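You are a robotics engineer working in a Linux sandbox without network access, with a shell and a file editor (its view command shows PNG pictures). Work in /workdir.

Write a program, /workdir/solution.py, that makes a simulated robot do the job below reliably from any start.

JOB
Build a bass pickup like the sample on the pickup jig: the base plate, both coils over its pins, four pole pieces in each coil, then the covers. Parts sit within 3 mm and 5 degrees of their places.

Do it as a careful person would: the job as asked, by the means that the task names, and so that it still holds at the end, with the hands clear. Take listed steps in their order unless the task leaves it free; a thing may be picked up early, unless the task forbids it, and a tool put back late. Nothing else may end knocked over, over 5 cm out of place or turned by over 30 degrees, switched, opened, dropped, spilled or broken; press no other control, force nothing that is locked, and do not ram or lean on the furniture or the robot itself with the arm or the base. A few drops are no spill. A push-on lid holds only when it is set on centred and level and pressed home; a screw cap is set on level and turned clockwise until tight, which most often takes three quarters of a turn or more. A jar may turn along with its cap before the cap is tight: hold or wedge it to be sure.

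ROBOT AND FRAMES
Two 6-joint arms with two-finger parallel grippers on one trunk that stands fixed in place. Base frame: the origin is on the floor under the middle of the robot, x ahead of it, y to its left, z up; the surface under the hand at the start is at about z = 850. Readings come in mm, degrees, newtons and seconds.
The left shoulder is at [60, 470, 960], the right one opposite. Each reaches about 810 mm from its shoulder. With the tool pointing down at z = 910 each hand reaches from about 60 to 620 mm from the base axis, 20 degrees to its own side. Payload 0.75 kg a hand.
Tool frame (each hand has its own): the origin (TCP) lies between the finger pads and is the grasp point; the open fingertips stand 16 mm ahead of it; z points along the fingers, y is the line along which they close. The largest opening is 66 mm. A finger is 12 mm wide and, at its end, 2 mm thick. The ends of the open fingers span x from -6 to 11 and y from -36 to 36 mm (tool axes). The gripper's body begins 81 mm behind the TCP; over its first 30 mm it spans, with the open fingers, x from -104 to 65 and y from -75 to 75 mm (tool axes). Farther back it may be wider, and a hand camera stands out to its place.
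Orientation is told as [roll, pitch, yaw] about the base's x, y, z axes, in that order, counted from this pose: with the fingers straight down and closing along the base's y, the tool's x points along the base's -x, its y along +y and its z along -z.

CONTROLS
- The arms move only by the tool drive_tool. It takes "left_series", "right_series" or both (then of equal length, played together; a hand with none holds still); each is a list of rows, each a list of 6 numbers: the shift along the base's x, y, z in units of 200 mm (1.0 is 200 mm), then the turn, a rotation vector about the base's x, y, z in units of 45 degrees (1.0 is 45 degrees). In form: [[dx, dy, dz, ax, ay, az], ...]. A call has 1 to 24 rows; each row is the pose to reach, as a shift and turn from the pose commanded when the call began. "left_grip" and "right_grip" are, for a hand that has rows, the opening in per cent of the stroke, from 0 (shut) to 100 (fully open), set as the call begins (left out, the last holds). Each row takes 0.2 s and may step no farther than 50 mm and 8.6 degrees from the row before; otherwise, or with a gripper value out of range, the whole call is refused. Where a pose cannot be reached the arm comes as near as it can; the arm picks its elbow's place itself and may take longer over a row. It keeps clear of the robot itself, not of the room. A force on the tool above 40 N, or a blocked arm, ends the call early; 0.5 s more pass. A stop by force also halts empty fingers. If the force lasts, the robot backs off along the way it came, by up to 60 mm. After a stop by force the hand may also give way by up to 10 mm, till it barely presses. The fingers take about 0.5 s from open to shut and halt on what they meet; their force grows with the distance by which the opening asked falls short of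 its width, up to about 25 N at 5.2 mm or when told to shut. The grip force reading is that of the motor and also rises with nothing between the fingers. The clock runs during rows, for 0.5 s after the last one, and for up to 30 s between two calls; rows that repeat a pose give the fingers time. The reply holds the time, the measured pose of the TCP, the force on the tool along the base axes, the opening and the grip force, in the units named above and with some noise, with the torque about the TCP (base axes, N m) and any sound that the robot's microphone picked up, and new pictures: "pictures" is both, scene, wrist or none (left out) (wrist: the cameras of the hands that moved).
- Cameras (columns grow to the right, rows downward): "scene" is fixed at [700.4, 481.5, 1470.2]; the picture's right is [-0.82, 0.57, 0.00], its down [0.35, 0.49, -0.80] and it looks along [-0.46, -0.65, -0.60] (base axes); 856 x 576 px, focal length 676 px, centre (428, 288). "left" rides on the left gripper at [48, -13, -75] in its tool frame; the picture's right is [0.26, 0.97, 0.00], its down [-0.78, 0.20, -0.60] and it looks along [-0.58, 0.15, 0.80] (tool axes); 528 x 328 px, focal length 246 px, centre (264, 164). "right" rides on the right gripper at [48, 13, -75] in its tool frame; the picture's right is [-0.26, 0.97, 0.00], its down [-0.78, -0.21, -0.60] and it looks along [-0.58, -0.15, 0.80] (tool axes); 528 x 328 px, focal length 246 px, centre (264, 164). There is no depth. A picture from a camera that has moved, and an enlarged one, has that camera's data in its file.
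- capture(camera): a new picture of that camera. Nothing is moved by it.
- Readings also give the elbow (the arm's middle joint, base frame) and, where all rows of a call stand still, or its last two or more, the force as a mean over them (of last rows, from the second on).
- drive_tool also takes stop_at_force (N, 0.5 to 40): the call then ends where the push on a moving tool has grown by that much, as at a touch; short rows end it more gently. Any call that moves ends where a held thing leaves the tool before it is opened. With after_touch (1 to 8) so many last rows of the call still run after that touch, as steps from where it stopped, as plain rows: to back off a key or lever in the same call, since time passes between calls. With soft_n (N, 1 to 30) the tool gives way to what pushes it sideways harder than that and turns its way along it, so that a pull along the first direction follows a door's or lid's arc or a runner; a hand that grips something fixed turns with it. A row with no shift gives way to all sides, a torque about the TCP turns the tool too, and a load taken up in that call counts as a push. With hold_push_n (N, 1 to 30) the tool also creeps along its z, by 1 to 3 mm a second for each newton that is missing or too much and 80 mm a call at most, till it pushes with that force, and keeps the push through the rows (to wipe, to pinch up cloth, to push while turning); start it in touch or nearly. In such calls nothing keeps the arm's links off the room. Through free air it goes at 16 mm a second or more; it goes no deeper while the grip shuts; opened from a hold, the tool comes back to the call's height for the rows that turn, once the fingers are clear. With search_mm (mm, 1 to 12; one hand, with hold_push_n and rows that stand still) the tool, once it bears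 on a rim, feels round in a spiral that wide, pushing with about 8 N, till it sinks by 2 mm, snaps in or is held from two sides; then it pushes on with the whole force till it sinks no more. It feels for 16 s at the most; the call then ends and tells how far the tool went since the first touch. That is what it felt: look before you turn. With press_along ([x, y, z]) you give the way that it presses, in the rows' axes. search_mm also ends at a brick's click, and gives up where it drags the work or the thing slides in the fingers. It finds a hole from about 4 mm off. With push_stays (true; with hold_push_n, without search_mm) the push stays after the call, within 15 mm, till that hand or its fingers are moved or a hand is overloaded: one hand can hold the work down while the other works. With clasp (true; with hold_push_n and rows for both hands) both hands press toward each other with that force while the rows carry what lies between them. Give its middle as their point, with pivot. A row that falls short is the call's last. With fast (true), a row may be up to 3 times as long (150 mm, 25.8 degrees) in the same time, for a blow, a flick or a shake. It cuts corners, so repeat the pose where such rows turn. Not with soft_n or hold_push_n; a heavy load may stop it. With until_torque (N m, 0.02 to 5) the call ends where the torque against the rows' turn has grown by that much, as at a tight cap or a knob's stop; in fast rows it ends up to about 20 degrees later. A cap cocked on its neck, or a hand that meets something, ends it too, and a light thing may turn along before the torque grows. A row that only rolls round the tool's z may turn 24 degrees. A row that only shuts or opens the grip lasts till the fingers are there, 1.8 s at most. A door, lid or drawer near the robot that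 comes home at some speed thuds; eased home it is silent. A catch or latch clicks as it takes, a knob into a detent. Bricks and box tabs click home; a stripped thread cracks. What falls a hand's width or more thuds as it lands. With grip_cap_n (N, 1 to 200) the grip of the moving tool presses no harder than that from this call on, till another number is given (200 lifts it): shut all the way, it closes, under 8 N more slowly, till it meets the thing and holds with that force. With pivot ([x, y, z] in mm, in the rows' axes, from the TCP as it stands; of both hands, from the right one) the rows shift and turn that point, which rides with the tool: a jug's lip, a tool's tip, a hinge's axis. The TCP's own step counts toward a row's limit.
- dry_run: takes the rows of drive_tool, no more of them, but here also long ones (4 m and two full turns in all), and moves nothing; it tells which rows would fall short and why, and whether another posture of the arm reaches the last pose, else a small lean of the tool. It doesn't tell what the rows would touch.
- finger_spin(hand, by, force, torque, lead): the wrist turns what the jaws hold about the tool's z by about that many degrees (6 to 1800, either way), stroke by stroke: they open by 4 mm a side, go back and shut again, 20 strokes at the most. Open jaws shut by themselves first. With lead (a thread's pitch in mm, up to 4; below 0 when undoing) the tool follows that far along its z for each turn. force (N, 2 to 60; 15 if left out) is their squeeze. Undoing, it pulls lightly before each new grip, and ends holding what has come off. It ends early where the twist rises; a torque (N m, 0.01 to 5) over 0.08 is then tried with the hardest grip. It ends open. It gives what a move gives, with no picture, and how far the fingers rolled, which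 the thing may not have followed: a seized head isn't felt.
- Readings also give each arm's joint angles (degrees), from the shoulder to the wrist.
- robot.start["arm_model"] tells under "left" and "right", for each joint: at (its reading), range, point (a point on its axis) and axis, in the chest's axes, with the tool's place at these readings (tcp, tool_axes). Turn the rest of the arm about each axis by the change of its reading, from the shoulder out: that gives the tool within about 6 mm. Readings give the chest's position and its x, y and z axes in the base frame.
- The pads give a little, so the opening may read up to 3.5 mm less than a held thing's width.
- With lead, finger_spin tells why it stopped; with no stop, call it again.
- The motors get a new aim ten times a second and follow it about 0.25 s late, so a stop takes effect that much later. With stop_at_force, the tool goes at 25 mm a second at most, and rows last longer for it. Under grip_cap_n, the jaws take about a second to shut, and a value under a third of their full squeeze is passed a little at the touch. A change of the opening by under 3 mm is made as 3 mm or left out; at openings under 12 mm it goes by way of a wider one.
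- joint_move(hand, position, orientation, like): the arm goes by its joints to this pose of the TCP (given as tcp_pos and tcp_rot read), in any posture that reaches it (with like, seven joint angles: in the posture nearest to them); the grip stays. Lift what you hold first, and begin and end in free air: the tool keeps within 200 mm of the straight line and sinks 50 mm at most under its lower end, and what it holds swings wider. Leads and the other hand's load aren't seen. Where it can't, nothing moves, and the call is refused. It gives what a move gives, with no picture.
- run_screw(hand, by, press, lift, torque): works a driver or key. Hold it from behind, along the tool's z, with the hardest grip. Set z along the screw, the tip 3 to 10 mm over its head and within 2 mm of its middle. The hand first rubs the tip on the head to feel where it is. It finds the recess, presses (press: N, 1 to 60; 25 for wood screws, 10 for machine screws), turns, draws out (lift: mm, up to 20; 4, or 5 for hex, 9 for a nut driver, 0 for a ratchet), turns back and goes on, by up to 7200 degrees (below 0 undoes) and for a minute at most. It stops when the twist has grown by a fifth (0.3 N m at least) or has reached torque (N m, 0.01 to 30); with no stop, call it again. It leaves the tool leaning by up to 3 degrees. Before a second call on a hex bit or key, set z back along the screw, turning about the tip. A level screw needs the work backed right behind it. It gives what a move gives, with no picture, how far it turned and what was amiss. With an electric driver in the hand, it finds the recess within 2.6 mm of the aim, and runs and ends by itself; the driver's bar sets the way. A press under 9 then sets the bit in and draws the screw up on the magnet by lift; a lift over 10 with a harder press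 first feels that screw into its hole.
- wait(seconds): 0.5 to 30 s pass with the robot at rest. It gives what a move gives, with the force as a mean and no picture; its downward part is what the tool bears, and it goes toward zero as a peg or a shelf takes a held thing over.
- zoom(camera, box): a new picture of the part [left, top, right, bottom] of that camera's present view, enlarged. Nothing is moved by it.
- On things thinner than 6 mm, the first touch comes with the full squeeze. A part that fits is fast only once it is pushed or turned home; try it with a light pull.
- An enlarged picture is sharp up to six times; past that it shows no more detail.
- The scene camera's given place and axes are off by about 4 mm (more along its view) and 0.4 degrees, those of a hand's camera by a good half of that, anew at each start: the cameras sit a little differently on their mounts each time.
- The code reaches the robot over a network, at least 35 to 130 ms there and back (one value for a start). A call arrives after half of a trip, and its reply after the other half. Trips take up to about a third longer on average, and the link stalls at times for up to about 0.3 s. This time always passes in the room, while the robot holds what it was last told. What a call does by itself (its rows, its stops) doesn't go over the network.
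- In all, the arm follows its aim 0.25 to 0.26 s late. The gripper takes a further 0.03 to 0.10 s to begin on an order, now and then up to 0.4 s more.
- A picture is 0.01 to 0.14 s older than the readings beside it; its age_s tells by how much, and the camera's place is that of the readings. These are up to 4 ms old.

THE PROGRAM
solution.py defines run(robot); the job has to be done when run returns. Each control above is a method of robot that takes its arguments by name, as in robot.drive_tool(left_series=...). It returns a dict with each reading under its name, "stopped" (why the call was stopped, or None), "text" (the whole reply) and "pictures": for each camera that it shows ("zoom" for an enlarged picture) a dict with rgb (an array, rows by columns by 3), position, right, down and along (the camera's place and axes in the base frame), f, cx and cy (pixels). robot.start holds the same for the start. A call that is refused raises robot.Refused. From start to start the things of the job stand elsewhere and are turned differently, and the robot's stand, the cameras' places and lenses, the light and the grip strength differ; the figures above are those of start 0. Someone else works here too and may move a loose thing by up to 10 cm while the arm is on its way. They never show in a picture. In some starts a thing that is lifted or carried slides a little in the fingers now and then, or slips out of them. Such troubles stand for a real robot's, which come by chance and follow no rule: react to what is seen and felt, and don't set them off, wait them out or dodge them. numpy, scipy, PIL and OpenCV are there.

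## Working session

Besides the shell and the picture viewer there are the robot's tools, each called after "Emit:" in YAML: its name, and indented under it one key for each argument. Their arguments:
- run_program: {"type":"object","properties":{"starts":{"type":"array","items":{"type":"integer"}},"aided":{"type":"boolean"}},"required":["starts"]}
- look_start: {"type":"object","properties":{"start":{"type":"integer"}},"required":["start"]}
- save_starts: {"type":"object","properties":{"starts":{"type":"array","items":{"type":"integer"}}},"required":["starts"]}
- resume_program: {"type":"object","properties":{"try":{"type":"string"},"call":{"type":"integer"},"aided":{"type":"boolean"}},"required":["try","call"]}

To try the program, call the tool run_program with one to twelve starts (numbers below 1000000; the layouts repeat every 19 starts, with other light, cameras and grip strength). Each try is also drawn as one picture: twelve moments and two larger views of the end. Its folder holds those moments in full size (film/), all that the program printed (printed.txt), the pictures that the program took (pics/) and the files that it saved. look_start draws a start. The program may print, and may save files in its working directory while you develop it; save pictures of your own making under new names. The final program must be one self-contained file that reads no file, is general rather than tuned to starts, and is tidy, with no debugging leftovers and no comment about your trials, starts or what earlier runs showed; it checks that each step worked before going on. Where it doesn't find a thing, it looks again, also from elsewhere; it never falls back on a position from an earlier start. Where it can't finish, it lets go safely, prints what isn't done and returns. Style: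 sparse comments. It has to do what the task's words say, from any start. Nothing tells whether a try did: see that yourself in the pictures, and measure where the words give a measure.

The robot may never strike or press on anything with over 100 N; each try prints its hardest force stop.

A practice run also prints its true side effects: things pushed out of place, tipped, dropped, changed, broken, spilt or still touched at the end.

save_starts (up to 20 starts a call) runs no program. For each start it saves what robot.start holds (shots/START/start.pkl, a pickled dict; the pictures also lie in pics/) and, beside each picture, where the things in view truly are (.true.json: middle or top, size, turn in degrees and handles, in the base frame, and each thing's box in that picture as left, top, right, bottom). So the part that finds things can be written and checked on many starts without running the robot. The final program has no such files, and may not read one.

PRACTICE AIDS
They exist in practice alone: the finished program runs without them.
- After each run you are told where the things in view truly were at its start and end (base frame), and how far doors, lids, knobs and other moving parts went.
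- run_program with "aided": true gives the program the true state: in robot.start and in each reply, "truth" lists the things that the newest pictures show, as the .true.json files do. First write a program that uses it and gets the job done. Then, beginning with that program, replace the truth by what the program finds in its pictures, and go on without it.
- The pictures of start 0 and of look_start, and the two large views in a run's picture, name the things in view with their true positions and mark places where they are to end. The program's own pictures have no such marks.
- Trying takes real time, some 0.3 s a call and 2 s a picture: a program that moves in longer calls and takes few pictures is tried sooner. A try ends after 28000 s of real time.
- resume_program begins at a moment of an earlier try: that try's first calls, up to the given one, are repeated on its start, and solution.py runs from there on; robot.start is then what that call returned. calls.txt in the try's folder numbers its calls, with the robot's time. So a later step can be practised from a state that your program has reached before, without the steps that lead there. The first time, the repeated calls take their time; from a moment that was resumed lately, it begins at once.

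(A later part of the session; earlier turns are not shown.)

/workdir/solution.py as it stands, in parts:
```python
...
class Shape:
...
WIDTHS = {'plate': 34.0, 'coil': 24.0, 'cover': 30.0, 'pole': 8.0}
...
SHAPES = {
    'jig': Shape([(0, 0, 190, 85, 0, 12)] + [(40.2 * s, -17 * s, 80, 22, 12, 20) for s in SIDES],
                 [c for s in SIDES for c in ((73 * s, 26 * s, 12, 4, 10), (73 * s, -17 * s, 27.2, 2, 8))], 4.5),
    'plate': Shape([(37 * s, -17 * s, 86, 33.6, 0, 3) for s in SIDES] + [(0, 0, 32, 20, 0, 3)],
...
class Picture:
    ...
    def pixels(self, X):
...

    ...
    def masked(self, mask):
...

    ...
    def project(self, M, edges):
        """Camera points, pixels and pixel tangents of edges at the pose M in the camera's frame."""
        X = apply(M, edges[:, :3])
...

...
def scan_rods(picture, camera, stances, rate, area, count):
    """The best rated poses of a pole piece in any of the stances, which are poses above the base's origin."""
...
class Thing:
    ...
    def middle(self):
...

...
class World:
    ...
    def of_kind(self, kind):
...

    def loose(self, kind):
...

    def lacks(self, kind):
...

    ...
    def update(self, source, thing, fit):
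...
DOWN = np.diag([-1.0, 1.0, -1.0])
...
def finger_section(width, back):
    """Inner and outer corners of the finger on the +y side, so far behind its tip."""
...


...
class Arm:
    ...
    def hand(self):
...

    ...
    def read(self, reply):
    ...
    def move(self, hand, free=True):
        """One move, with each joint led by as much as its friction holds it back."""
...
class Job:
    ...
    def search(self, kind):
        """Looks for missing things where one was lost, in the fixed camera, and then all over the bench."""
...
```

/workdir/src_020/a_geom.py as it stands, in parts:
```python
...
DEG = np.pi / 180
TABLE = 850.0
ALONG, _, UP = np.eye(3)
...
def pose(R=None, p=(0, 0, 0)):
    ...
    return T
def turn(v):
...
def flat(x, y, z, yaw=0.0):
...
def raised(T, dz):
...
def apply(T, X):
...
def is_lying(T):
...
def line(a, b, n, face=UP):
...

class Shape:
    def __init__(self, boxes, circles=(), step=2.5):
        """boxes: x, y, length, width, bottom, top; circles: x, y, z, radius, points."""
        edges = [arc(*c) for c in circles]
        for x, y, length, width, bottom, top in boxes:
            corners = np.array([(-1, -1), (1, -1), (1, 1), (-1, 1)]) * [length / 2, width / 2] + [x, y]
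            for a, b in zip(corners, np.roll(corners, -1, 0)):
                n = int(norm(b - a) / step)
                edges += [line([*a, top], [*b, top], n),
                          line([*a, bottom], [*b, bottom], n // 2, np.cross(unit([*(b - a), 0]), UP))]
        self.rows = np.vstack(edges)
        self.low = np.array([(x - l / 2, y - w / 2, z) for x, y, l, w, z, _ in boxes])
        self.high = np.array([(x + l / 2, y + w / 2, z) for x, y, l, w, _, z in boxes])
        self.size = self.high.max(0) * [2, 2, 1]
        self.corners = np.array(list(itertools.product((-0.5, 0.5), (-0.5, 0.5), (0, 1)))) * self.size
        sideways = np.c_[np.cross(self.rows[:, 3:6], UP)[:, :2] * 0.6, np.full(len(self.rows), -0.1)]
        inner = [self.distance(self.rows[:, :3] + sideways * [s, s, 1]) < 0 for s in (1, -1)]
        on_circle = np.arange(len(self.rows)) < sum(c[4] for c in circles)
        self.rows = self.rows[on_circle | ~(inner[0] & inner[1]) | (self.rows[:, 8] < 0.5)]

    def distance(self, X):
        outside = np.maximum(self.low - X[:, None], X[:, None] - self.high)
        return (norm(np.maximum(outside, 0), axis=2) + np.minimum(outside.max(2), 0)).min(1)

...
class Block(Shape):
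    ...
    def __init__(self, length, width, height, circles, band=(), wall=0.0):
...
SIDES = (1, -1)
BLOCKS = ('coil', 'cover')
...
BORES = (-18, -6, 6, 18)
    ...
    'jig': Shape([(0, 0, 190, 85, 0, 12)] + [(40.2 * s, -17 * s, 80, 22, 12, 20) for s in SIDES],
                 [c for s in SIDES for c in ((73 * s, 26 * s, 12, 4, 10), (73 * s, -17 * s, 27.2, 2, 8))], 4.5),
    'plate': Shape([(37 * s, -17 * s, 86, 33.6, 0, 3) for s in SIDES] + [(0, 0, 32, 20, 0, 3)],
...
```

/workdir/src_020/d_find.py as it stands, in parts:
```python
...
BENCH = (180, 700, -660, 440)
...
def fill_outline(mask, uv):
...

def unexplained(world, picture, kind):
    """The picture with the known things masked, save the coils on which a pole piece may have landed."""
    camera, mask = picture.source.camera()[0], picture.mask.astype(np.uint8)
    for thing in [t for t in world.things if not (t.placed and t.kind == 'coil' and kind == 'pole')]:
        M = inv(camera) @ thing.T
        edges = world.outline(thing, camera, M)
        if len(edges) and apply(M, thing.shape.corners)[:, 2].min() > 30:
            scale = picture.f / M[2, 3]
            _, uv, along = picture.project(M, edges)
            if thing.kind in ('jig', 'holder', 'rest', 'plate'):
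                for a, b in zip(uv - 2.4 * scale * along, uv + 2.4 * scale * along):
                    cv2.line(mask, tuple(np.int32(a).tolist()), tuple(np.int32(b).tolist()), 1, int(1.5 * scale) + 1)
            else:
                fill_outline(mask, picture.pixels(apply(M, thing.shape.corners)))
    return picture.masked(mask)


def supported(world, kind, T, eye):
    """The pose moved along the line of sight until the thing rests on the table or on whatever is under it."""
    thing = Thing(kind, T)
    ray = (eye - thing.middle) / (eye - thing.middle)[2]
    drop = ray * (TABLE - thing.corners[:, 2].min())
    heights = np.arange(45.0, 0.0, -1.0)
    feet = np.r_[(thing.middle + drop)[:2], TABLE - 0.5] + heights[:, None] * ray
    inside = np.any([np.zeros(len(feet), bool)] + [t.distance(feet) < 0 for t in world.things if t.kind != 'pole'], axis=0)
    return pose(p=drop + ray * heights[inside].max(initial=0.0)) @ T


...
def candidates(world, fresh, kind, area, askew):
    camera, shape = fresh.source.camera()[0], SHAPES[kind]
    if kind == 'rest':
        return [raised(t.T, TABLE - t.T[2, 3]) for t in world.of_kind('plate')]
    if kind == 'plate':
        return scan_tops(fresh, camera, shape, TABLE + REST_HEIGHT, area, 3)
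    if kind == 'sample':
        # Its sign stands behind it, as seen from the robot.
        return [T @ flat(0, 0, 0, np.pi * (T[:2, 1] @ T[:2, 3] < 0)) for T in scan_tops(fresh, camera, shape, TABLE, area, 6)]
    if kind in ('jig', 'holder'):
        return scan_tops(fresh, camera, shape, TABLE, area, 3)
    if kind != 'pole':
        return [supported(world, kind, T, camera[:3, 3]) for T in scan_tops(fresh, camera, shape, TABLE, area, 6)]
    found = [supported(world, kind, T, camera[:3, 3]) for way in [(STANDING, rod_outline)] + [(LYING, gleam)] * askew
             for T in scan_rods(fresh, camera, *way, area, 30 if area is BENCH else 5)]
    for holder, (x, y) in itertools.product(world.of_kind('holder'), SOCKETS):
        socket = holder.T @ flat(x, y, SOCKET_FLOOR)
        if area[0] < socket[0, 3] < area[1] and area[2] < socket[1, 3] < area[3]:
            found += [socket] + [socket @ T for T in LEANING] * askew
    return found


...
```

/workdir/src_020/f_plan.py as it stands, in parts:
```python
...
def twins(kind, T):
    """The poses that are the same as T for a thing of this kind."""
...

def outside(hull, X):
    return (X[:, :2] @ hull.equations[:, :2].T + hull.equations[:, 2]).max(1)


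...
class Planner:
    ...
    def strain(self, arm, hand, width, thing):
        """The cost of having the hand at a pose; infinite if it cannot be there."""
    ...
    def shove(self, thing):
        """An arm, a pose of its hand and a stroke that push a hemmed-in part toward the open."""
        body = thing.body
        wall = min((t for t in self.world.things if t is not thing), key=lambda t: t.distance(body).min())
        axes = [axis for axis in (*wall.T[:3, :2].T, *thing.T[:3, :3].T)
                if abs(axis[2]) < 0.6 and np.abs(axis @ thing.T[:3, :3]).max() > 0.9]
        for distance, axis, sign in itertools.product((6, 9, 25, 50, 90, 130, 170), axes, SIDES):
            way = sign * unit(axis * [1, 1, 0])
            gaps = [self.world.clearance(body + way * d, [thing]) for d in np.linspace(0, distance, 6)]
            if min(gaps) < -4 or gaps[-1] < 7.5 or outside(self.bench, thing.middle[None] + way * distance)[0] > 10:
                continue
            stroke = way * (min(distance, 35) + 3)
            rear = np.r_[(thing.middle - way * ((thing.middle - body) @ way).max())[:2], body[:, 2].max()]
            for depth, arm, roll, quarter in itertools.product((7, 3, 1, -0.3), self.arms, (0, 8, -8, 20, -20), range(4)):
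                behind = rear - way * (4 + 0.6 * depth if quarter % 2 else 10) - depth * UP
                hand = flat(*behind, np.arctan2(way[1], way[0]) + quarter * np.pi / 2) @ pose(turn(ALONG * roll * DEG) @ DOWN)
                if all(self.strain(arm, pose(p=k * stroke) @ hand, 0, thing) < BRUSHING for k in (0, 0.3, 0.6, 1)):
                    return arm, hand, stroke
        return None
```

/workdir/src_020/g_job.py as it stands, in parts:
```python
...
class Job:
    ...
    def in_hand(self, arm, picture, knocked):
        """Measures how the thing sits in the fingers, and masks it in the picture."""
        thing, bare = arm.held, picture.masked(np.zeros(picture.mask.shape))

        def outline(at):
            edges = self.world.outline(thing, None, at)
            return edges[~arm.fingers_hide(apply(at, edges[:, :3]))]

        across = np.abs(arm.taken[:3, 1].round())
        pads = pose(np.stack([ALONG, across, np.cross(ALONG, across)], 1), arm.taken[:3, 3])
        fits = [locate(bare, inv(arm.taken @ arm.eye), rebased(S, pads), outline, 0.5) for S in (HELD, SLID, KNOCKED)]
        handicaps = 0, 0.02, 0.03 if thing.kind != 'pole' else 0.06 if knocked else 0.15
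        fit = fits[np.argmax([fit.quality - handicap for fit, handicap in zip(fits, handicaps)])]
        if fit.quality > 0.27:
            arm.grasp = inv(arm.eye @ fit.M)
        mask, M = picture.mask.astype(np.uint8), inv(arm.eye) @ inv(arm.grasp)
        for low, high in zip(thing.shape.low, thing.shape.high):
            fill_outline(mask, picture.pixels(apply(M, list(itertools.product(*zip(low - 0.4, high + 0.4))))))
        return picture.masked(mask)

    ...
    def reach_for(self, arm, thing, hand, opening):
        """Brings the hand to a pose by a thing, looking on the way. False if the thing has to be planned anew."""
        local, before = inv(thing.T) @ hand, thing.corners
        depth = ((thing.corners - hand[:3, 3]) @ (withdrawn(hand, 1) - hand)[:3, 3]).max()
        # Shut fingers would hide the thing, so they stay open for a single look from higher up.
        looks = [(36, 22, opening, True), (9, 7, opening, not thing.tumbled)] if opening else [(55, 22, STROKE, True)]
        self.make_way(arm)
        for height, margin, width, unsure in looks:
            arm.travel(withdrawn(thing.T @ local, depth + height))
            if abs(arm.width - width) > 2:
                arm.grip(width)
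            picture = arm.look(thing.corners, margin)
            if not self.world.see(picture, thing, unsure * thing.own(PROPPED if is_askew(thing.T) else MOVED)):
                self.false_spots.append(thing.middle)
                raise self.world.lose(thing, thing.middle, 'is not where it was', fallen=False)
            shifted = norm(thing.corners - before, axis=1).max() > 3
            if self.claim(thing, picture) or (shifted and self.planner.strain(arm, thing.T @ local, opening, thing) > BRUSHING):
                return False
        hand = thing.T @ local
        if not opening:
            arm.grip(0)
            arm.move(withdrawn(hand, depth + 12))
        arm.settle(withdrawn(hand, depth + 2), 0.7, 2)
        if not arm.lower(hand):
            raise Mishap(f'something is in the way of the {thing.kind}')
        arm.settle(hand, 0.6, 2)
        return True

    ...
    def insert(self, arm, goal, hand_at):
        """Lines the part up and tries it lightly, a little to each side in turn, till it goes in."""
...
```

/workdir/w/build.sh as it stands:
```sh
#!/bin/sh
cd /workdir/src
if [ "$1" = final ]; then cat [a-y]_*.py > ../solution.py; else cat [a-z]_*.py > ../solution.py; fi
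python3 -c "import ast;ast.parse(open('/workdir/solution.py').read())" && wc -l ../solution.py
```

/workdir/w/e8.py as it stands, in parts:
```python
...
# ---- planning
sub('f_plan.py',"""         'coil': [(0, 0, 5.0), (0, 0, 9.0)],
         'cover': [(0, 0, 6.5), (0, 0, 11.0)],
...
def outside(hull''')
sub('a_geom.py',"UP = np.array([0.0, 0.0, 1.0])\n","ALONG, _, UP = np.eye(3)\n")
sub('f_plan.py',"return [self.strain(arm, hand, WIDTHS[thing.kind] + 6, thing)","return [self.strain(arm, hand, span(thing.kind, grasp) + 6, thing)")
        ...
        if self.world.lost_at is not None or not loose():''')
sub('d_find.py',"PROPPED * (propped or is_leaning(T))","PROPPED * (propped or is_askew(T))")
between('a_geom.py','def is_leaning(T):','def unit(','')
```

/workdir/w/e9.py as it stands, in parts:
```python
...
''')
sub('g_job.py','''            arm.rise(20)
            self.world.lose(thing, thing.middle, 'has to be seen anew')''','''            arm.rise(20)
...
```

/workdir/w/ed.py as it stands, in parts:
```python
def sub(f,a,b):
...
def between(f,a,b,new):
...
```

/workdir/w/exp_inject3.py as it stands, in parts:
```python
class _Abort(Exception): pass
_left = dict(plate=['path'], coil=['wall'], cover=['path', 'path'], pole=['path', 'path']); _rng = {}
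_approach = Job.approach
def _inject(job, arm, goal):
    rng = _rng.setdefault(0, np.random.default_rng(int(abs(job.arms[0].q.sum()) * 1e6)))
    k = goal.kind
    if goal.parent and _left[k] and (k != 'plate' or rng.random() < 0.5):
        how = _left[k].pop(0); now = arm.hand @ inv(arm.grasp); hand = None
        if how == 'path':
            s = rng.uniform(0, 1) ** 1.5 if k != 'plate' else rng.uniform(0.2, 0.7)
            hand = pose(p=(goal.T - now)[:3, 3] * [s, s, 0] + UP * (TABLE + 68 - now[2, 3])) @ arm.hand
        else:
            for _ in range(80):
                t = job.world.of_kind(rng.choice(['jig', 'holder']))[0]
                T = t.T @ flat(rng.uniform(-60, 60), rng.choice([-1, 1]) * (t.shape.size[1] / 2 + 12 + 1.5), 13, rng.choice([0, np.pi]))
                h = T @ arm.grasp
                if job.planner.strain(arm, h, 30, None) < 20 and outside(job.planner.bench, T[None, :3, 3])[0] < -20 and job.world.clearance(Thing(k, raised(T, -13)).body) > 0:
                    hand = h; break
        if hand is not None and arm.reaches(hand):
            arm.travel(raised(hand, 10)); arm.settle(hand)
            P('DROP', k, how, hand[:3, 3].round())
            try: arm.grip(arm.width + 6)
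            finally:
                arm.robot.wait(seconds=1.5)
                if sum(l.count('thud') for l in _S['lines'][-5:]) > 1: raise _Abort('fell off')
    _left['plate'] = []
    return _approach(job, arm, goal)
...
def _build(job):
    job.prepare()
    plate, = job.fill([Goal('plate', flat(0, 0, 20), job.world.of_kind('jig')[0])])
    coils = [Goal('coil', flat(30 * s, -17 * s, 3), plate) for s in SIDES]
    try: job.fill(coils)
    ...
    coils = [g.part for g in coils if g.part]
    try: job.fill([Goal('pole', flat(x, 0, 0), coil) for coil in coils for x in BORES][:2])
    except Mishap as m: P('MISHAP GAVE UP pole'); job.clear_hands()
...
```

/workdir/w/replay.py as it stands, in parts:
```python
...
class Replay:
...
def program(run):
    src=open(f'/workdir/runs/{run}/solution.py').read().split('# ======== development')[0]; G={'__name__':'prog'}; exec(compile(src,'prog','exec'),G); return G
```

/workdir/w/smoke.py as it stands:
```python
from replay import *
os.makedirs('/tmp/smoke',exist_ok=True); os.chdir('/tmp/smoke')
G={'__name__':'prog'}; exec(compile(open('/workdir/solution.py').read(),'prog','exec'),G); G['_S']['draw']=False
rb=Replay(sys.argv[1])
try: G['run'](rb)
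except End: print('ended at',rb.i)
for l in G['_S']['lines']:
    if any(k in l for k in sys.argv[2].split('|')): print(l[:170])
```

View /workdir/w/m.png

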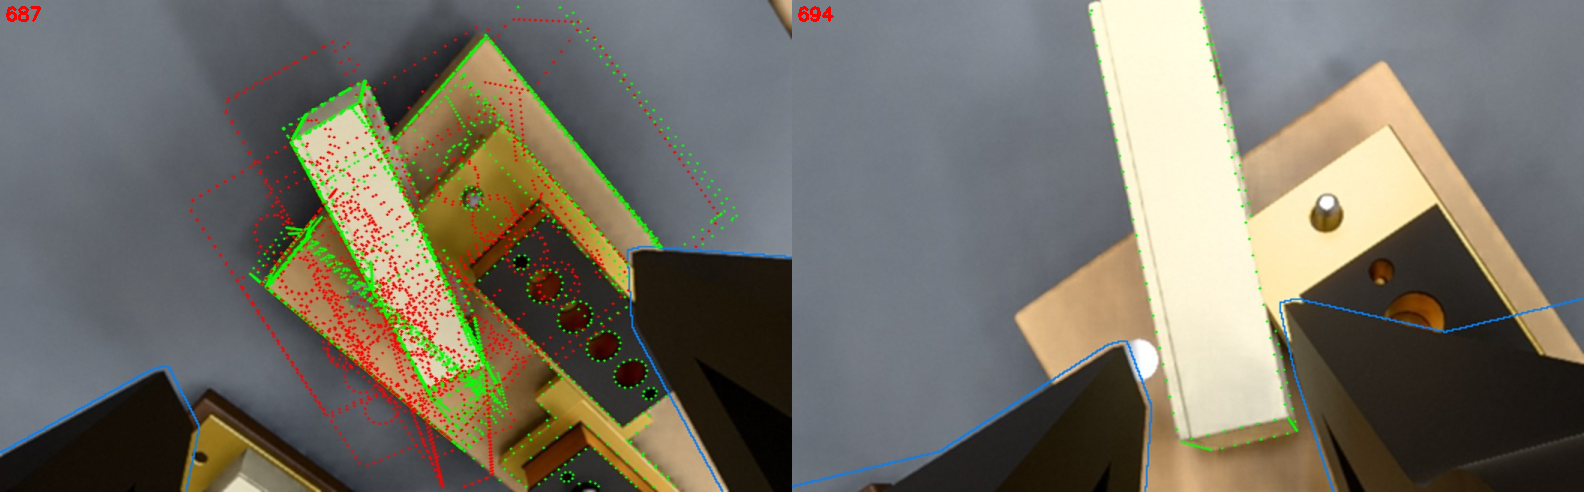

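```bash
cd /workdir/w; export OMP_NUM_THREADS=1 OPENBLAS_NUM_THREADS=1; cat > t60.py <<'E'
from replay import *
import re
os.makedirs('/tmp/smoke',exist_ok=True); os.chdir('/tmp/smoke')
run=sys.argv[1]
base=open(f'/workdir/runs/{run}/solution.py').read()
for h,r in ((12,20),(13,20),(14,20)):
    src=base.replace("Shape([(0, 0, 190, 85, 0, 12)] + [(40.2 * s, -17 * s, 80, 22, 12, 20)",f"Shape([(0, 0, 190, 85, 0, {h})] + [(40.2 * s, -17 * s, 80, 22, {h}, {r})").replace("(73 * s, 26 * s, 12, 4, 10)",f"(73 * s, 26 * s, {h}, 4, 10)")
    G={'__name__':'prog'}; exec(compile(src,'prog','exec'),G); G['_S']['draw']=False
    rb=Replay(run); rb.L=rb.L[:200]
    try: G['run'](rb)
    except End: pass
    L=G['_S']['lines']
    q=[(float(m.group(1)),int(m.group(2)),int(m.group(3))) for l in L for m in [re.search(r'match jig q ([\d.]+) n (\d+) chi (\d+)',l)] if m]
    q=np.array(q); print(run,h,len(q),'q %.3f'%np.average(q[:,0],weights=q[:,1]),'chi %.1f'%q[:,2].mean(),[l.split('] ',1)[1][:42] for l in L if 'PLACED' in l][:2])
E
(python3 t60.py 020_start125 > o0.txt 2>&1 &) ; python3 t60.py 020_start127 > o1.txt 2>&1; sleep 15; grep -v Trying o0.txt o1.txt -h; grep -h -o '"name": "[^"]*jig[^}]*' /workdir/shots/0/pics/*.true.json | head -2
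```

```text
020_start125 12 18 q 0.613 chi 1.9 ['PLACED plate [ 0.3 -0.1]', 'PLACED coil [ 0.3  -0.09]']
diverged at 101 wait joint_move
020_start125 13 10 q 0.614 chi 3.1 ['PLACED plate [0.4  0.12]']
diverged at 62 wait joint_move
020_start125 14 7 q 0.597 chi 5.4 []
020_start127 12 13 q 0.640 chi 1.8 ['PLACED plate [0.4 0. ]', 'PLACED coil [0.31 0.07]']
diverged at 85 wait joint_move
020_start127 13 5 q 0.642 chi 3.0 []
diverged at 85 wait joint_move
020_start127 14 5 q 0.634 chi 6.6 []
```

```bash
cd /workdir; for d in runs/018_start* runs/017_start*; do grep -H SHOVE $d/trace.txt | sed 's/   */ /g; s/runs.//; s/.trace.txt:/ /; s/ tilt [0-9.]*//g; s/ [0-9]*s\]/]/' | cut -c1-140 | head -4; done | head -32
```

```text
018_start54 [170] SHOVE coil [ 386.6 -243.3 849.8] yaw 91.6 right [ 403.4 -243.4 864.1] yaw 89.8 [-12. 0.03 0. ]
018_start54 [191] SHOVE coil [ 386.6 -243.2 849.9] yaw 91.7 right [ 403.4 -243.3 864.2] yaw 89.9 [-12. 0.03 0. ]
018_start55 [169] SHOVE coil [ 446.9 -177.9 849.8] yaw 90.5 right [ 430.9 -177.9 864.1] yaw -90.0 [12. -0. 0.]
018_start55 [193] SHOVE coil [ 451.4 -177.1 849.9] yaw 90.5 right [ 435.4 -177.1 864.2] yaw -90.0 [9. 0. 0.]
018_start55 [498] SHOVE cover [ 450.3 -177.9 866.3] yaw -89.5 right [ 449.9 -133.9 859.3] yaw 90.5 [ 0.34 -38. 0. ]
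018_start55 [527] SHOVE cover [ 451.5 -214.3 866.2] yaw 91.1 right [ 451.5 -170. 859.2] yaw 90.0 [ 0.01 -38. -0. ]
018_start56 [208] SHOVE coil [390.1 -80.4 849.9] yaw 92.7 right [388.2 -39.5 856.9] yaw 92.7 [ 1.77 -37.96 -0. ]
018_start58 [146] SHOVE coil [ 379.9 -114.6 849.8] yaw 90.2 right [ 401.9 -114.5 864.2] yaw 0.3 [-12. -0.06 -0. ]
018_start58 [176] SHOVE coil [ 378.3 -114.1 849.9] yaw 90.3 right [ 400.3 -114. 864.2] yaw 0.3 [-9. -0.04 0. ]
018_start58 [200] SHOVE coil [ 377.4 -113.5 850. ] yaw 90.4 right [ 399.5 -113.4 864.3] yaw 0.3 [-9. -0.04 0. ]
018_start58 [218] SHOVE coil [ 377.2 -113.4 849.9] yaw -89.7 right [ 399.3 -113.3 864.2] yaw 0.3 [-9. -0.04 0. ]
018_start59 [185] SHOVE coil [391.1 -85.1 849.8] yaw 90.0 right [375.2 -85.1 864.1] yaw -90.1 [ 9. -0.02 -0. ]
018_start59 [209] SHOVE coil [391.5 -84.6 849.9] yaw 89.9 right [375.7 -84.5 864.2] yaw -90.1 [ 9. -0.02 -0. ]
018_start59 [230] SHOVE coil [391.9 -84.6 849.9] yaw 89.7 right [376. -84.6 864.2] yaw -90.1 [ 9. -0.02 -0. ]
018_start62 [176] SHOVE coil [ 393.2 -204.2 849.9] yaw 87.2 right [ 375.9 -204.2 864.2] yaw -89.9 [12. 0.02 0. ]
018_start63 [172] SHOVE coil [ 490.3 -138.3 849.7] yaw 90.2 right [ 468.2 -138.5 864. ] yaw -179.6 [12. 0.09 0. ]
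018_start63 [197] SHOVE coil [ 490.4 -138.3 849.9] yaw 90.2 right [ 468.3 -138.4 864.2] yaw -179.6 [12. 0.09 0. ]
018_start63 [218] SHOVE coil [ 492.4 -137.8 850. ] yaw 90.1 right [ 470.2 -138. 864.3] yaw -179.6 [9. 0.06 0. ]
018_start63 [239] SHOVE coil [ 492.7 -137.8 850. ] yaw 90.0 right [ 470.5 -138. 864.3] yaw -179.6 [9. 0.06 0. ]
018_start64 [192] SHOVE coil [ 278. -206.8 849.9] yaw 90.4 right [ 294.1 -206.8 864.2] yaw 89.9 [-12. 0.02 -0. ]
018_start64 [215] SHOVE coil [ 274.8 -205.2 850. ] yaw 90.4 right [ 290.9 -205.2 864.3] yaw 89.9 [-9. 0.02 -0. ]
018_start67 [144] SHOVE coil [ 274.7 -159.5 849.8] yaw 89.9 right [ 296.8 -159.5 864.1] yaw 0.1 [-9. -0.02 0. ]
018_start67 [164] SHOVE coil [ 274.5 -159.4 850. ] yaw 89.9 right [ 296.7 -159.3 864.3] yaw 0.1 [-9. -0.02 0. ]
018_start67 [186] SHOVE coil [ 274.5 -159.4 850. ] yaw 89.9 right [ 296.7 -159.3 864.3] yaw 0.1 [-9. -0.02 0. ]
018_start67 [206] SHOVE coil [ 274.6 -159.2 849.9] yaw 89.9 right [ 296.7 -159.1 864.2] yaw 0.1 [-9. -0.02 0. ]
017_start54 [165] SHOVE coil [ 500.1 -257.4 849.8] yaw 89.7 right [ 500.3 -216.4 854.3] yaw 89.7 [ -0.21 -40. 0. ]
017_start54 [183] SHOVE coil [ 500.4 -257. 850. ] yaw 89.6 right [ 500.7 -216.1 854.5] yaw 89.6 [ -0.29 -40. -0. ]
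017_start54 [200] SHOVE coil [ 500.4 -257.1 849.9] yaw 89.6 right [ 500.6 -216.1 854.4] yaw 89.6 [ -0.24 -40. -0. ]
017_start54 [217] SHOVE coil [ 500.3 -257.2 849.9] yaw 89.8 right [ 500.5 -216.2 854.4] yaw 89.8 [ -0.16 -40. 0. ]
017_start56 [278] SHOVE coil [274.2 -83.2 849.7] yaw -90.5 right [ 273.6 -124.2 854.2] yaw -90.5 [ 0.32 40. -0. ]
017_start56 [289] SHOVE coil [272.8 -82.8 849.9] yaw -90.4 right [ 272.6 -123.8 854.4] yaw -90.4 [ 0.25 40. -0. ]
017_start56 [304] SHOVE coil [274.8 -82.5 848.7] yaw -89.8 right [ 274.5 -123.8 853.2] yaw -89.8 [-0.12 40. 0. ]
```

```bash
cd /workdir/w; export OMP_NUM_THREADS=1 OPENBLAS_NUM_THREADS=1; python3 - <<'E'
from ed import *
sub('a_geom.py', '''    def __init__(self, boxes, circles=(), step=2.5):
        """boxes: x, y, length, width, bottom, top; circles: x, y, z, radius, points."""
''', '''    def __init__(self, boxes, circles=(), step=2.5, crown=0.0):
        """boxes: x, y, length, width, bottom, top; circles: x, y, z, radius, points;
        crown: how far the first box reaches above its visible edge."""
''')
sub('a_geom.py', '''        self.high = np.array([(x + l / 2, y + w / 2, z) for x, y, l, w, _, z in boxes])
''', '''        self.high = np.array([(x + l / 2, y + w / 2, z) for x, y, l, w, _, z in boxes])
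        self.roof = self.high.astype(float)
''')
sub('a_geom.py', '''(self.rows[:, 8] < 0.5)]

    def distance(self, X):
        outside = np.maximum(self.low - X[:, None], X[:, None] - self.high)''', '''(self.rows[:, 8] < 0.5)]
        self.roof[0, 2] += crown

    def distance(self, X):
        outside = np.maximum(self.low - X[:, None], X[:, None] - self.roof)''')
sub('a_geom.py', '''(73 * s, -17 * s, 27.2, 2, 8))], 4.5),''', '''(73 * s, -17 * s, 27.2, 2, 8))], 4.5, crown=2),''')
sub('f_plan.py', '''def outside(hull, X):''', '''def pushing_poses(thing, way):
    """Poses of the shut hand for moving a part along: with a corner of the fingertips in a bore, or behind the part."""
    rolls = [turn(ALONG * roll * DEG) for roll in (0, 8, -8, 20, -20)]
    if thing.kind in BLOCKS and thing.upright:
        for bore, roll, side, T in itertools.product(BORES[2:], rolls, SIDES, twins(thing.kind, thing.T)):
            yield T @ pose(roll @ turn([0, side * 28 * DEG, 0]) @ DOWN, (side * (bore - 3.2), 0, thing.shape.size[2] + 0.8))
    body = thing.body
    rear = np.r_[(thing.middle - way * ((thing.middle - body) @ way).max())[:2], body[:, 2].max()]
    for depth, roll, quarter in itertools.product((7, 3, 1), rolls, range(4)):
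        behind = rear - way * (4 + 0.6 * depth if quarter % 2 else 10) - depth * UP
        yield flat(*behind, np.arctan2(way[1], way[0]) + quarter * np.pi / 2) @ pose(roll @ DOWN)


def outside(hull, X):''')
between('f_plan.py', '''            rear = np.r_[(thing.middle - way * ((thing.middle - body) @ way).max())[:2], body[:, 2].max()]
            for depth, arm''', '''                if all(self.strain(arm, pose(p=k * stroke)''', '''            for hand, arm in itertools.product(pushing_poses(thing, way), self.arms):
''')
sub('g_job.py', '''            hand = thing.T @ local
            arm.move(raised(hand, -1.5), free=False)
            start = raised(hand, arm.hand[2, 3] - hand[2, 3] - 0.2)
            for share in np.linspace(0.25, 1.25, 5):''', '''            start = raised(thing.T @ local, -1.2)
            for share in np.linspace(0, 1.25, 6):''')
E
./build.sh; cat > t61.py <<'E'
import sys; sys.path.insert(0,'/workdir/w')
import numpy as np
src=open('/workdir/solution.py').read().split('# ======== development')[0]; G={'__name__':'prog'}; exec(compile(src,'prog','exec'),G); globals().update(G)
t=Thing('coil',np.eye(4))
for h in list(pushing_poses(t,np.array([0,1.,0])))[:4]:
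    X=apply(h,np.vstack([finger_section(0,b)[[1,3]] for b in (0,3)]))
    print(X.round(1).tolist())
E
python3 t61.py
```

```text
2027 ../solution.py
[[7.2, 1.6, 12.5], [-1.6, 1.6, 17.1], [9.5, 2.9, 14.6], [-0.7, 2.9, 20.1]]
[[-7.2, -1.6, 12.5], [1.6, -1.6, 17.1], [-9.5, -2.9, 14.6], [0.7, -2.9, 20.1]]
[[1.6, 1.6, 17.1], [-7.2, 1.6, 12.5], [1.1, 2.9, 20.3], [-9.1, 2.9, 14.8]]
[[-1.6, -1.6, 17.1], [7.2, -1.6, 12.5], [-1.1, -2.9, 20.3], [9.1, -2.9, 14.8]]
```

```bash
cd /workdir; awk -F'[][ ]' '$2>=300 && $2<=490' runs/021_start135/trace.txt | grep -E 'ROUTE|picked|DROP|BLOCK|detect.*\*|MISHAP|match pole' | sed 's/   */ /g; s/ [0-9]*s\]/]/' | cut -c1-135 | head -40; awk -F'[][ ]' '$2>=300 && $2<=610' runs/021_start135/trace.txt | grep TRUE | sed 's/.*TRUE//' | sort | uniq -c
```

```text
[301] picked [-0.8 0. 8.2] yaw 180.0 tilt 162.1
[303] DROP pole path [412. 43. 926.]
[304] MISHAP the pole is not in the fingers
[312] detect pole *(417,60,17 t90)0.45 (414,60,18 t89)0.40 (418,81,18 t27)0.18 (416,82,18 t27)0.16 hints 0
[312] ROUTE pole [452.2 39.3 858. ] yaw 81.5 tilt 0.0 cost 5.1 right goal [ 316.8 -148.2 873.7] yaw 90.1 tilt 0.1
[318] match pole q 0.59 n 50 chi 1 [-0.3 -0.3 -0. ] [-0.1 -0. 0. ]
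[321] match pole q 0.27 n 50 chi 2 [-0.3 0.1 -0.2] [ 0.1 -0.1 0. ]
[321] match pole+ q 0.69 n 50 chi 8 [ 0.5 0.5 -0.1] [ 0. -0.1 -0. ]
[328] picked [-0.5 0. 8.6] yaw -180.0 tilt 161.8
[332] DROP pole path [371. -72. 927.]
[333] MISHAP the pole is not in the fingers
[381] match pole q 0.20 n 38 chi 3 [-0.3 0.6 -0. ] [-0. -0. -0.]
[381] match pole q 0.13 n 38 chi 1 [-0.4 0.3 0. ] [-0. -0. -0.]
[381] detect pole *(315,-137,47 t12)0.43 (314,-148,47 t0)0.41 (314,-148,47 t0)0.40 (314,-138,47 t0)0.29 hints 0
[381] ROUTE pole [ 316.7 -136.1 888. ] yaw -0.6 tilt 12.3 cost 3.1 right spot [ 356. -268. 850.] yaw 89.8 tilt 0.0
[385] match pole q 0.10 n 64 chi 6 [-0.6 -0.4 -2.9] [ 0.6 0.1 -0. ]
[385] match pole+ q 0.16 n 64 chi 272 [-0.5 -1. -3.1] [ 3.5 -7.3 -0. ]
[385] MISHAP the pole is not where it was
[389] match pole q 0.18 n 38 chi 7 [ 0.6 1. -0.1] [-0. 0. -0.]
[389] match pole q 0.19 n 38 chi 7 [ 0.6 1. -0.1] [-0. 0. -0.]
[392] match pole q 0.14 n 38 chi 8 [-0.1 1.2 -0.1] [-0. -0. -0.]
[392] match pole q 0.15 n 38 chi 9 [-0.4 1.2 -0.1] [-0. -0. -0.]
[395] match pole q 0.13 n 38 chi 4 [-0.8 0.3 -0.1] [-0. -0. 0.]
[395] match pole q 0.15 n 38 chi 8 [-1.2 0.2 -0.1] [-0. -0. 0.]
[438] match pole q 0.18 n 38 chi 2 [-0.3 0.6 -0. ] [-0. -0. -0.]
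[438] match pole q 0.13 n 38 chi 1 [-0.3 0.2 -0. ] [-0. -0. 0.]
[438] detect pole *(315,-148,48 t9)0.43 (314,-148,47 t0)0.41 (313,-138,47 t0)0.26 (313,-138,47 t0)0.24 hints 0
[438] ROUTE pole [ 317. -148.3 888.6] yaw -0.3 tilt 9.2 cost 3.2 right spot [ 356. -268. 850.] yaw 89.9 tilt 0.0
[442] match pole q 0.08 n 64 chi 3 [-0.5 0.5 -1.1] [0.2 0.1 0. ]
[442] match pole+ q 0.17 n 64 chi 694 [-0.6 0.1 -2.6] [ 1. -11.5 -0. ]
[442] MISHAP the pole is not where it was
[446] match pole q 0.18 n 38 chi 8 [ 0.1 1.2 -0.1] [-0. -0. -0.]
[446] match pole q 0.20 n 38 chi 8 [-0.1 1.2 -0.1] [-0. -0. -0.]
[483] match pole q 0.19 n 38 chi 3 [-0.3 0.7 -0. ] [-0. -0. -0.]
[483] match pole q 0.13 n 38 chi 1 [-0.3 0.2 -0. ] [-0. -0. 0.]
[483] detect pole *(315,-148,47 t9)0.44 (314,-149,47 t0)0.39 (313,-138,47 t0)0.33 (313,-138,47 t0)0.24 hints 0
[483] ROUTE pole [ 317.1 -148.2 888.2] yaw -0.2 tilt 9.6 cost 3.2 right spot [ 356. -268. 850.] yaw 89.9 tilt 0.0
[487] match pole q 0.07 n 64 chi 3 [-0.1 0.5 -1. ] [-0. -0.2 0. ]
[487] match pole+ q 0.18 n 64 chi 326 [-1.2 0.5 -3.2] [-0.6 -8.2 0. ]
[487] MISHAP the pole is not where it was
      3  [254.0, -290.0, 858.0] yaw -98.0 tilt 0
      1  [415.0, 60.0, 868.0] yaw -9.0 tilt 90
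      4  [415.0, 60.0, 868.0] yaw 171.0 tilt 90
     59  [447.0, -74.0, 862.0] yaw -90.0 tilt 90
      2  [453.0, -294.0, 858.0] yaw 53.0 tilt 0
      2  [453.0, 39.0, 867.0] yaw -99.0 tilt 0
```

```bash
cd /workdir/w; export OMP_NUM_THREADS=1 OPENBLAS_NUM_THREADS=1; python3 - <<'E'
from ed import *
between('d_find.py', '''def unexplained(world, picture, kind):''', '''def supported(''', '''def unexplained(world, picture, kind):
    """The picture with the known things masked, save the faces on which a part may lie."""
    camera, mask = picture.source.camera()[0], picture.mask.astype(np.uint8)
    bases = ['jig', 'holder', 'rest', 'plate'] + ['sample'] * bool(world.falls[kind])
    for thing in [t for t in world.things if not (t.placed and t.kind == 'coil' and kind == 'pole')]:
        M = inv(camera) @ thing.T
        edges = world.outline(thing, camera, M)
        if len(edges) and apply(M, thing.shape.corners)[:, 2].min() > 30:
            solids = [thing.shape.corners]
            if thing.kind in bases:
                solids = [box_corners(low, high) for low, high in zip(thing.shape.low, thing.shape.high) if high[2] > 25]
                scale = picture.f / M[2, 3]
                _, uv, along = picture.project(M, edges)
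                for a, b in zip(uv - 2.4 * scale * along, uv + 2.4 * scale * along):
                    cv2.line(mask, tuple(np.int32(a).tolist()), tuple(np.int32(b).tolist()), 1, int(1.5 * scale) + 1)
            for corners in solids:
                fill_outline(mask, picture.pixels(apply(M, corners)))
    return picture.masked(mask)


''')
sub('a_geom.py', '''class Shape:
''', '''def box_corners(low, high):
    return np.array(list(itertools.product(*zip(low, high))))


class Shape:
''')
sub('a_geom.py', '''np.array(list(itertools.product((-0.5, 0.5), (-0.5, 0.5), (0, 1)))) * self.size''', '''box_corners((-0.5, -0.5, 0), (0.5, 0.5, 1)) * self.size''')
sub('g_job.py', '''apply(M, list(itertools.product(*zip(low - 0.4, high + 0.4))))''', '''apply(M, box_corners(low - 0.4, high + 0.4))''')
sub('d_find.py', '''             for T in scan_rods(fresh, camera, *way, area, 30 if area is BENCH else 5)]
''', '''             for T in scan_rods(fresh, camera, *way, area, 30 if area is BENCH else 5)]
    # What seems to stand on top of a coil is one of its bores.
    found = [T for T in found if is_lying(T) or T[2, 3] < TABLE + 30]
''')
E
./build.sh; cat > t62.py <<'E'
from replay import *
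os.makedirs('/tmp/smoke',exist_ok=True); os.chdir('/tmp/smoke')
run=sys.argv[1]; lo,hi=int(sys.argv[2]),int(sys.argv[3])
old=open(f'/workdir/runs/{run}/solution.py').read(); new=open('/workdir/solution.py').read().split('# ======== development')[0]
N={'__name__':'new'}; exec(compile(new,'new','exec'),N)
G={'__name__':'prog'}; exec(compile(old,'prog','exec'),G); G['_S']['draw']=False
N['Thing']=G['Thing']; N['SHAPES']=G['SHAPES']; N['BENCH']=G['BENCH']
rb=Replay(run); rb.L=rb.L[:hi]
f=G['detect']
def detect(world,picture,kind,area=G['BENCH'],askew=False,**k):
    if rb.i>=lo and world.lacks(kind):
        S=N['sightings'](world,picture,kind,area,askew)
        print(rb.i,np.round(area),[(s.thing.middle.round().tolist(),int(np.degrees(np.arccos(s.thing.T[2,2]))),round(float(s.merit),2)) for s in S[:2]],flush=True)
    return f(world,picture,kind,area,askew,**k)
G['detect']=detect
try: G['run'](rb)
except End: pass
E
timeout 560 python3 t62.py 021_start135 333 383 | grep -v Trying | cut -c1-150
```

```text
2036 ../solution.py
338 [ 317.  425. -126.  -18.] []
348 [ 180  700 -660  440] [([600.0, -260.0, 860.0], 0, 0.22)]
351 [ 571.  629. -289. -231.] [([590.0, -268.0, 860.0], 0, 0.2)]
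354 [ 571.  629. -289. -231.] [([577.0, -261.0, 860.0], 0, 0.31), ([584.0, -248.0, 860.0], 0, 0.31)]
357 [ 571.  629. -289. -231.] [([579.0, -268.0, 854.0], 89, 0.32), ([595.0, -266.0, 860.0], 0, 0.28)]
357 [ 180  700 -660  440] [([629.0, -346.0, 854.0], 89, 0.26), ([636.0, -351.0, 854.0], 89, 0.22)]
368 [ 180  700 -660  440] [([600.0, -260.0, 860.0], 0, 0.23), ([620.0, -161.0, 860.0], 0, 0.23)]
368 [ 180  700 -660  440] [([629.0, -346.0, 854.0], 89, 0.24), ([600.0, -260.0, 860.0], 0, 0.23)]
372 [344. 402. -61.  -3.] []
375 [301. 419. -89.  29.] [([341.0, -50.0, 892.0], 89, 0.27)]
378 [ 316.  374. -115.  -57.] []
381 [ 301.  419. -179.  -61.] [([341.0, -93.0, 892.0], 89, 0.2)]
```

```bash
cd /workdir/w; export OMP_NUM_THREADS=1 OPENBLAS_NUM_THREADS=1; grep EXAMINE ../runs/021_start135/trace.txt | awk -F'[][ ]' '$2>=333 && $2<=610' | sed 's/   */ /g; s/ [0-9]*s\]/]/; s/EXAMINE pole//' | tr '\n' ' ' | cut -c1-1500; echo; grep 'known sample' ../runs/021_start135/trace.txt; grep -c . ../runs/021_start135/trace.txt
```

```text
[334]  [371. -72. 860.] 50 -10 [348]  [ 600. -260. 860.] 25 25 [351]  [ 600. -260. 860.] 25 95 [354]  [ 600. -260. 860.] 25 -45 [368]  [373. -32. 867.] 25 25 [372]  [360. -30. 860.] 55 0 [375]  [345. -86. 898.] 25 25 [378]  [ 360. -120. 860.] 55 0 [385]  [ 316. -138. 860.] 50 -60 [389]  [ 307. -150. 892.] 25 -25 [392]  [ 307. -150. 892.] 25 45 [405]  [ 600. -260. 860.] 25 -25 [408]  [ 600. -260. 860.] 25 45 [411]  [ 600. -260. 860.] 25 -95 [425]  [ 596. -159. 860.] 25 -25 [429]  [ 596. -159. 860.] 25 45 [432]  [ 596. -159. 860.] 25 -95 [435]  [ 360. -120. 860.] 55 0 [442]  [ 316. -149. 860.] 50 -35 [456]  [ 600. -261. 860.] 25 0 [459]  [ 600. -261. 860.] 25 70 [462]  [ 600. -261. 860.] 25 -70 [465]  [369. -10. 867.] 25 0 [479]  [ 360. -120. 860.] 55 0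 [487]  [ 316. -149. 860.] 50 -10 [491]  [ 295. -184. 867.] 25 25 [494]  [ 295. -184. 867.] 25 95 [507]  [ 600. -260. 860.] 25 25 [510]  [ 600. -260. 860.] 25 95 [513]  [ 600. -260. 860.] 25 -45 [527]  [ 360. -120. 860.] 55 0 [535]  [ 316. -138. 860.] 50 -60 [539]  [ 307. -150. 892.] 25 -25 [542]  [ 307. -150. 892.] 25 45 [545]  [ 307. -150. 892.] 25 -95 [552]  [ 308. -150. 860.] 50 -35 [556]  [ 307. -151. 892.] 25 0 [569]  [ 600. -260. 860.] 25 0 [572]  [ 600. -260. 860.] 25 70 [575]  [ 600. -260. 860.] 25 -70 [589]  [ 270. -120. 860.] 55 0 [593]  [ 215. -136. 860.] 25 0 [596]  [ 360. -120. 860.] 55 0 

[36 37s] known sample [463.2 -97.9 850.1] yaw -89.9 tilt 0.0
1165
```

```bash
cd /workdir/w; export OMP_NUM_THREADS=1 OPENBLAS_NUM_THREADS=1; python3 - <<'E'
s=open('exp_inject3.py').read()
s=s.replace("_left = dict(plate=['path'], coil=['wall'], cover=['path', 'path'], pole=['path', 'path'])","_left = dict(plate=[], coil=['wall'], cover=['wall'], pole=['near'])")
s=s.replace("""        else:
            for _ in range(80):""","""        elif how == 'near':
            for _ in range(80):
                t = job.world.of_kind(rng.choice(['jig', 'sample']))[0]; sg = rng.choice([-1, 1])
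                p = apply(t.T, [sg * rng.uniform(25, 70), sg * rng.uniform(12, 26), 45])
                h = pose(p=p - now[:3, 3]) @ arm.hand
                if job.planner.strain(arm, h, 30, None) < 20:
                    hand = h; break
            for t in job.world.loose('pole'): t.placed = True
        else:
            for _ in range(80):""")
s=s.replace("(t.shape.size[1] / 2 + 12 + 1.5), 13,","(t.shape.size[1] / 2 + WIDTHS[k] / 2 + 1.5), 13,")
s=s.replace("job.planner.strain(arm, h, 30, None) < 20 and outside","job.planner.strain(arm, h, WIDTHS[k] + 6, None) < 20 and outside")
s=s.replace("for x in BORES][:2])","for x in BORES][:1])")
open('exp_inject4.py','w').write(s)
E
./build.sh; timeout 500 python3 smoke.py 020_start127 'Traceback|PLACED|MISHAP|diverged' | tail -8; cat exp_inject4.py >> ../solution.py; python3 -c "import ast;ast.parse(open('/workdir/solution.py').read())"
```

```text
2036 ../solution.py
[284 268s] PLACED pole [0.23 0.02]
[320 300s] PLACED pole [0.42 0.02]
[354 329s] PLACED pole [0.3  0.02]
[390 359s] PLACED pole [0.24 0.05]
[429 393s] PLACED pole [0.18 0.  ]
[466 425s] PLACED pole [0.27 0.06]
[505 458s] PLACED cover [ 0.28 -0.06]
[541 488s] PLACED cover [ 0.15 -0.05]
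```

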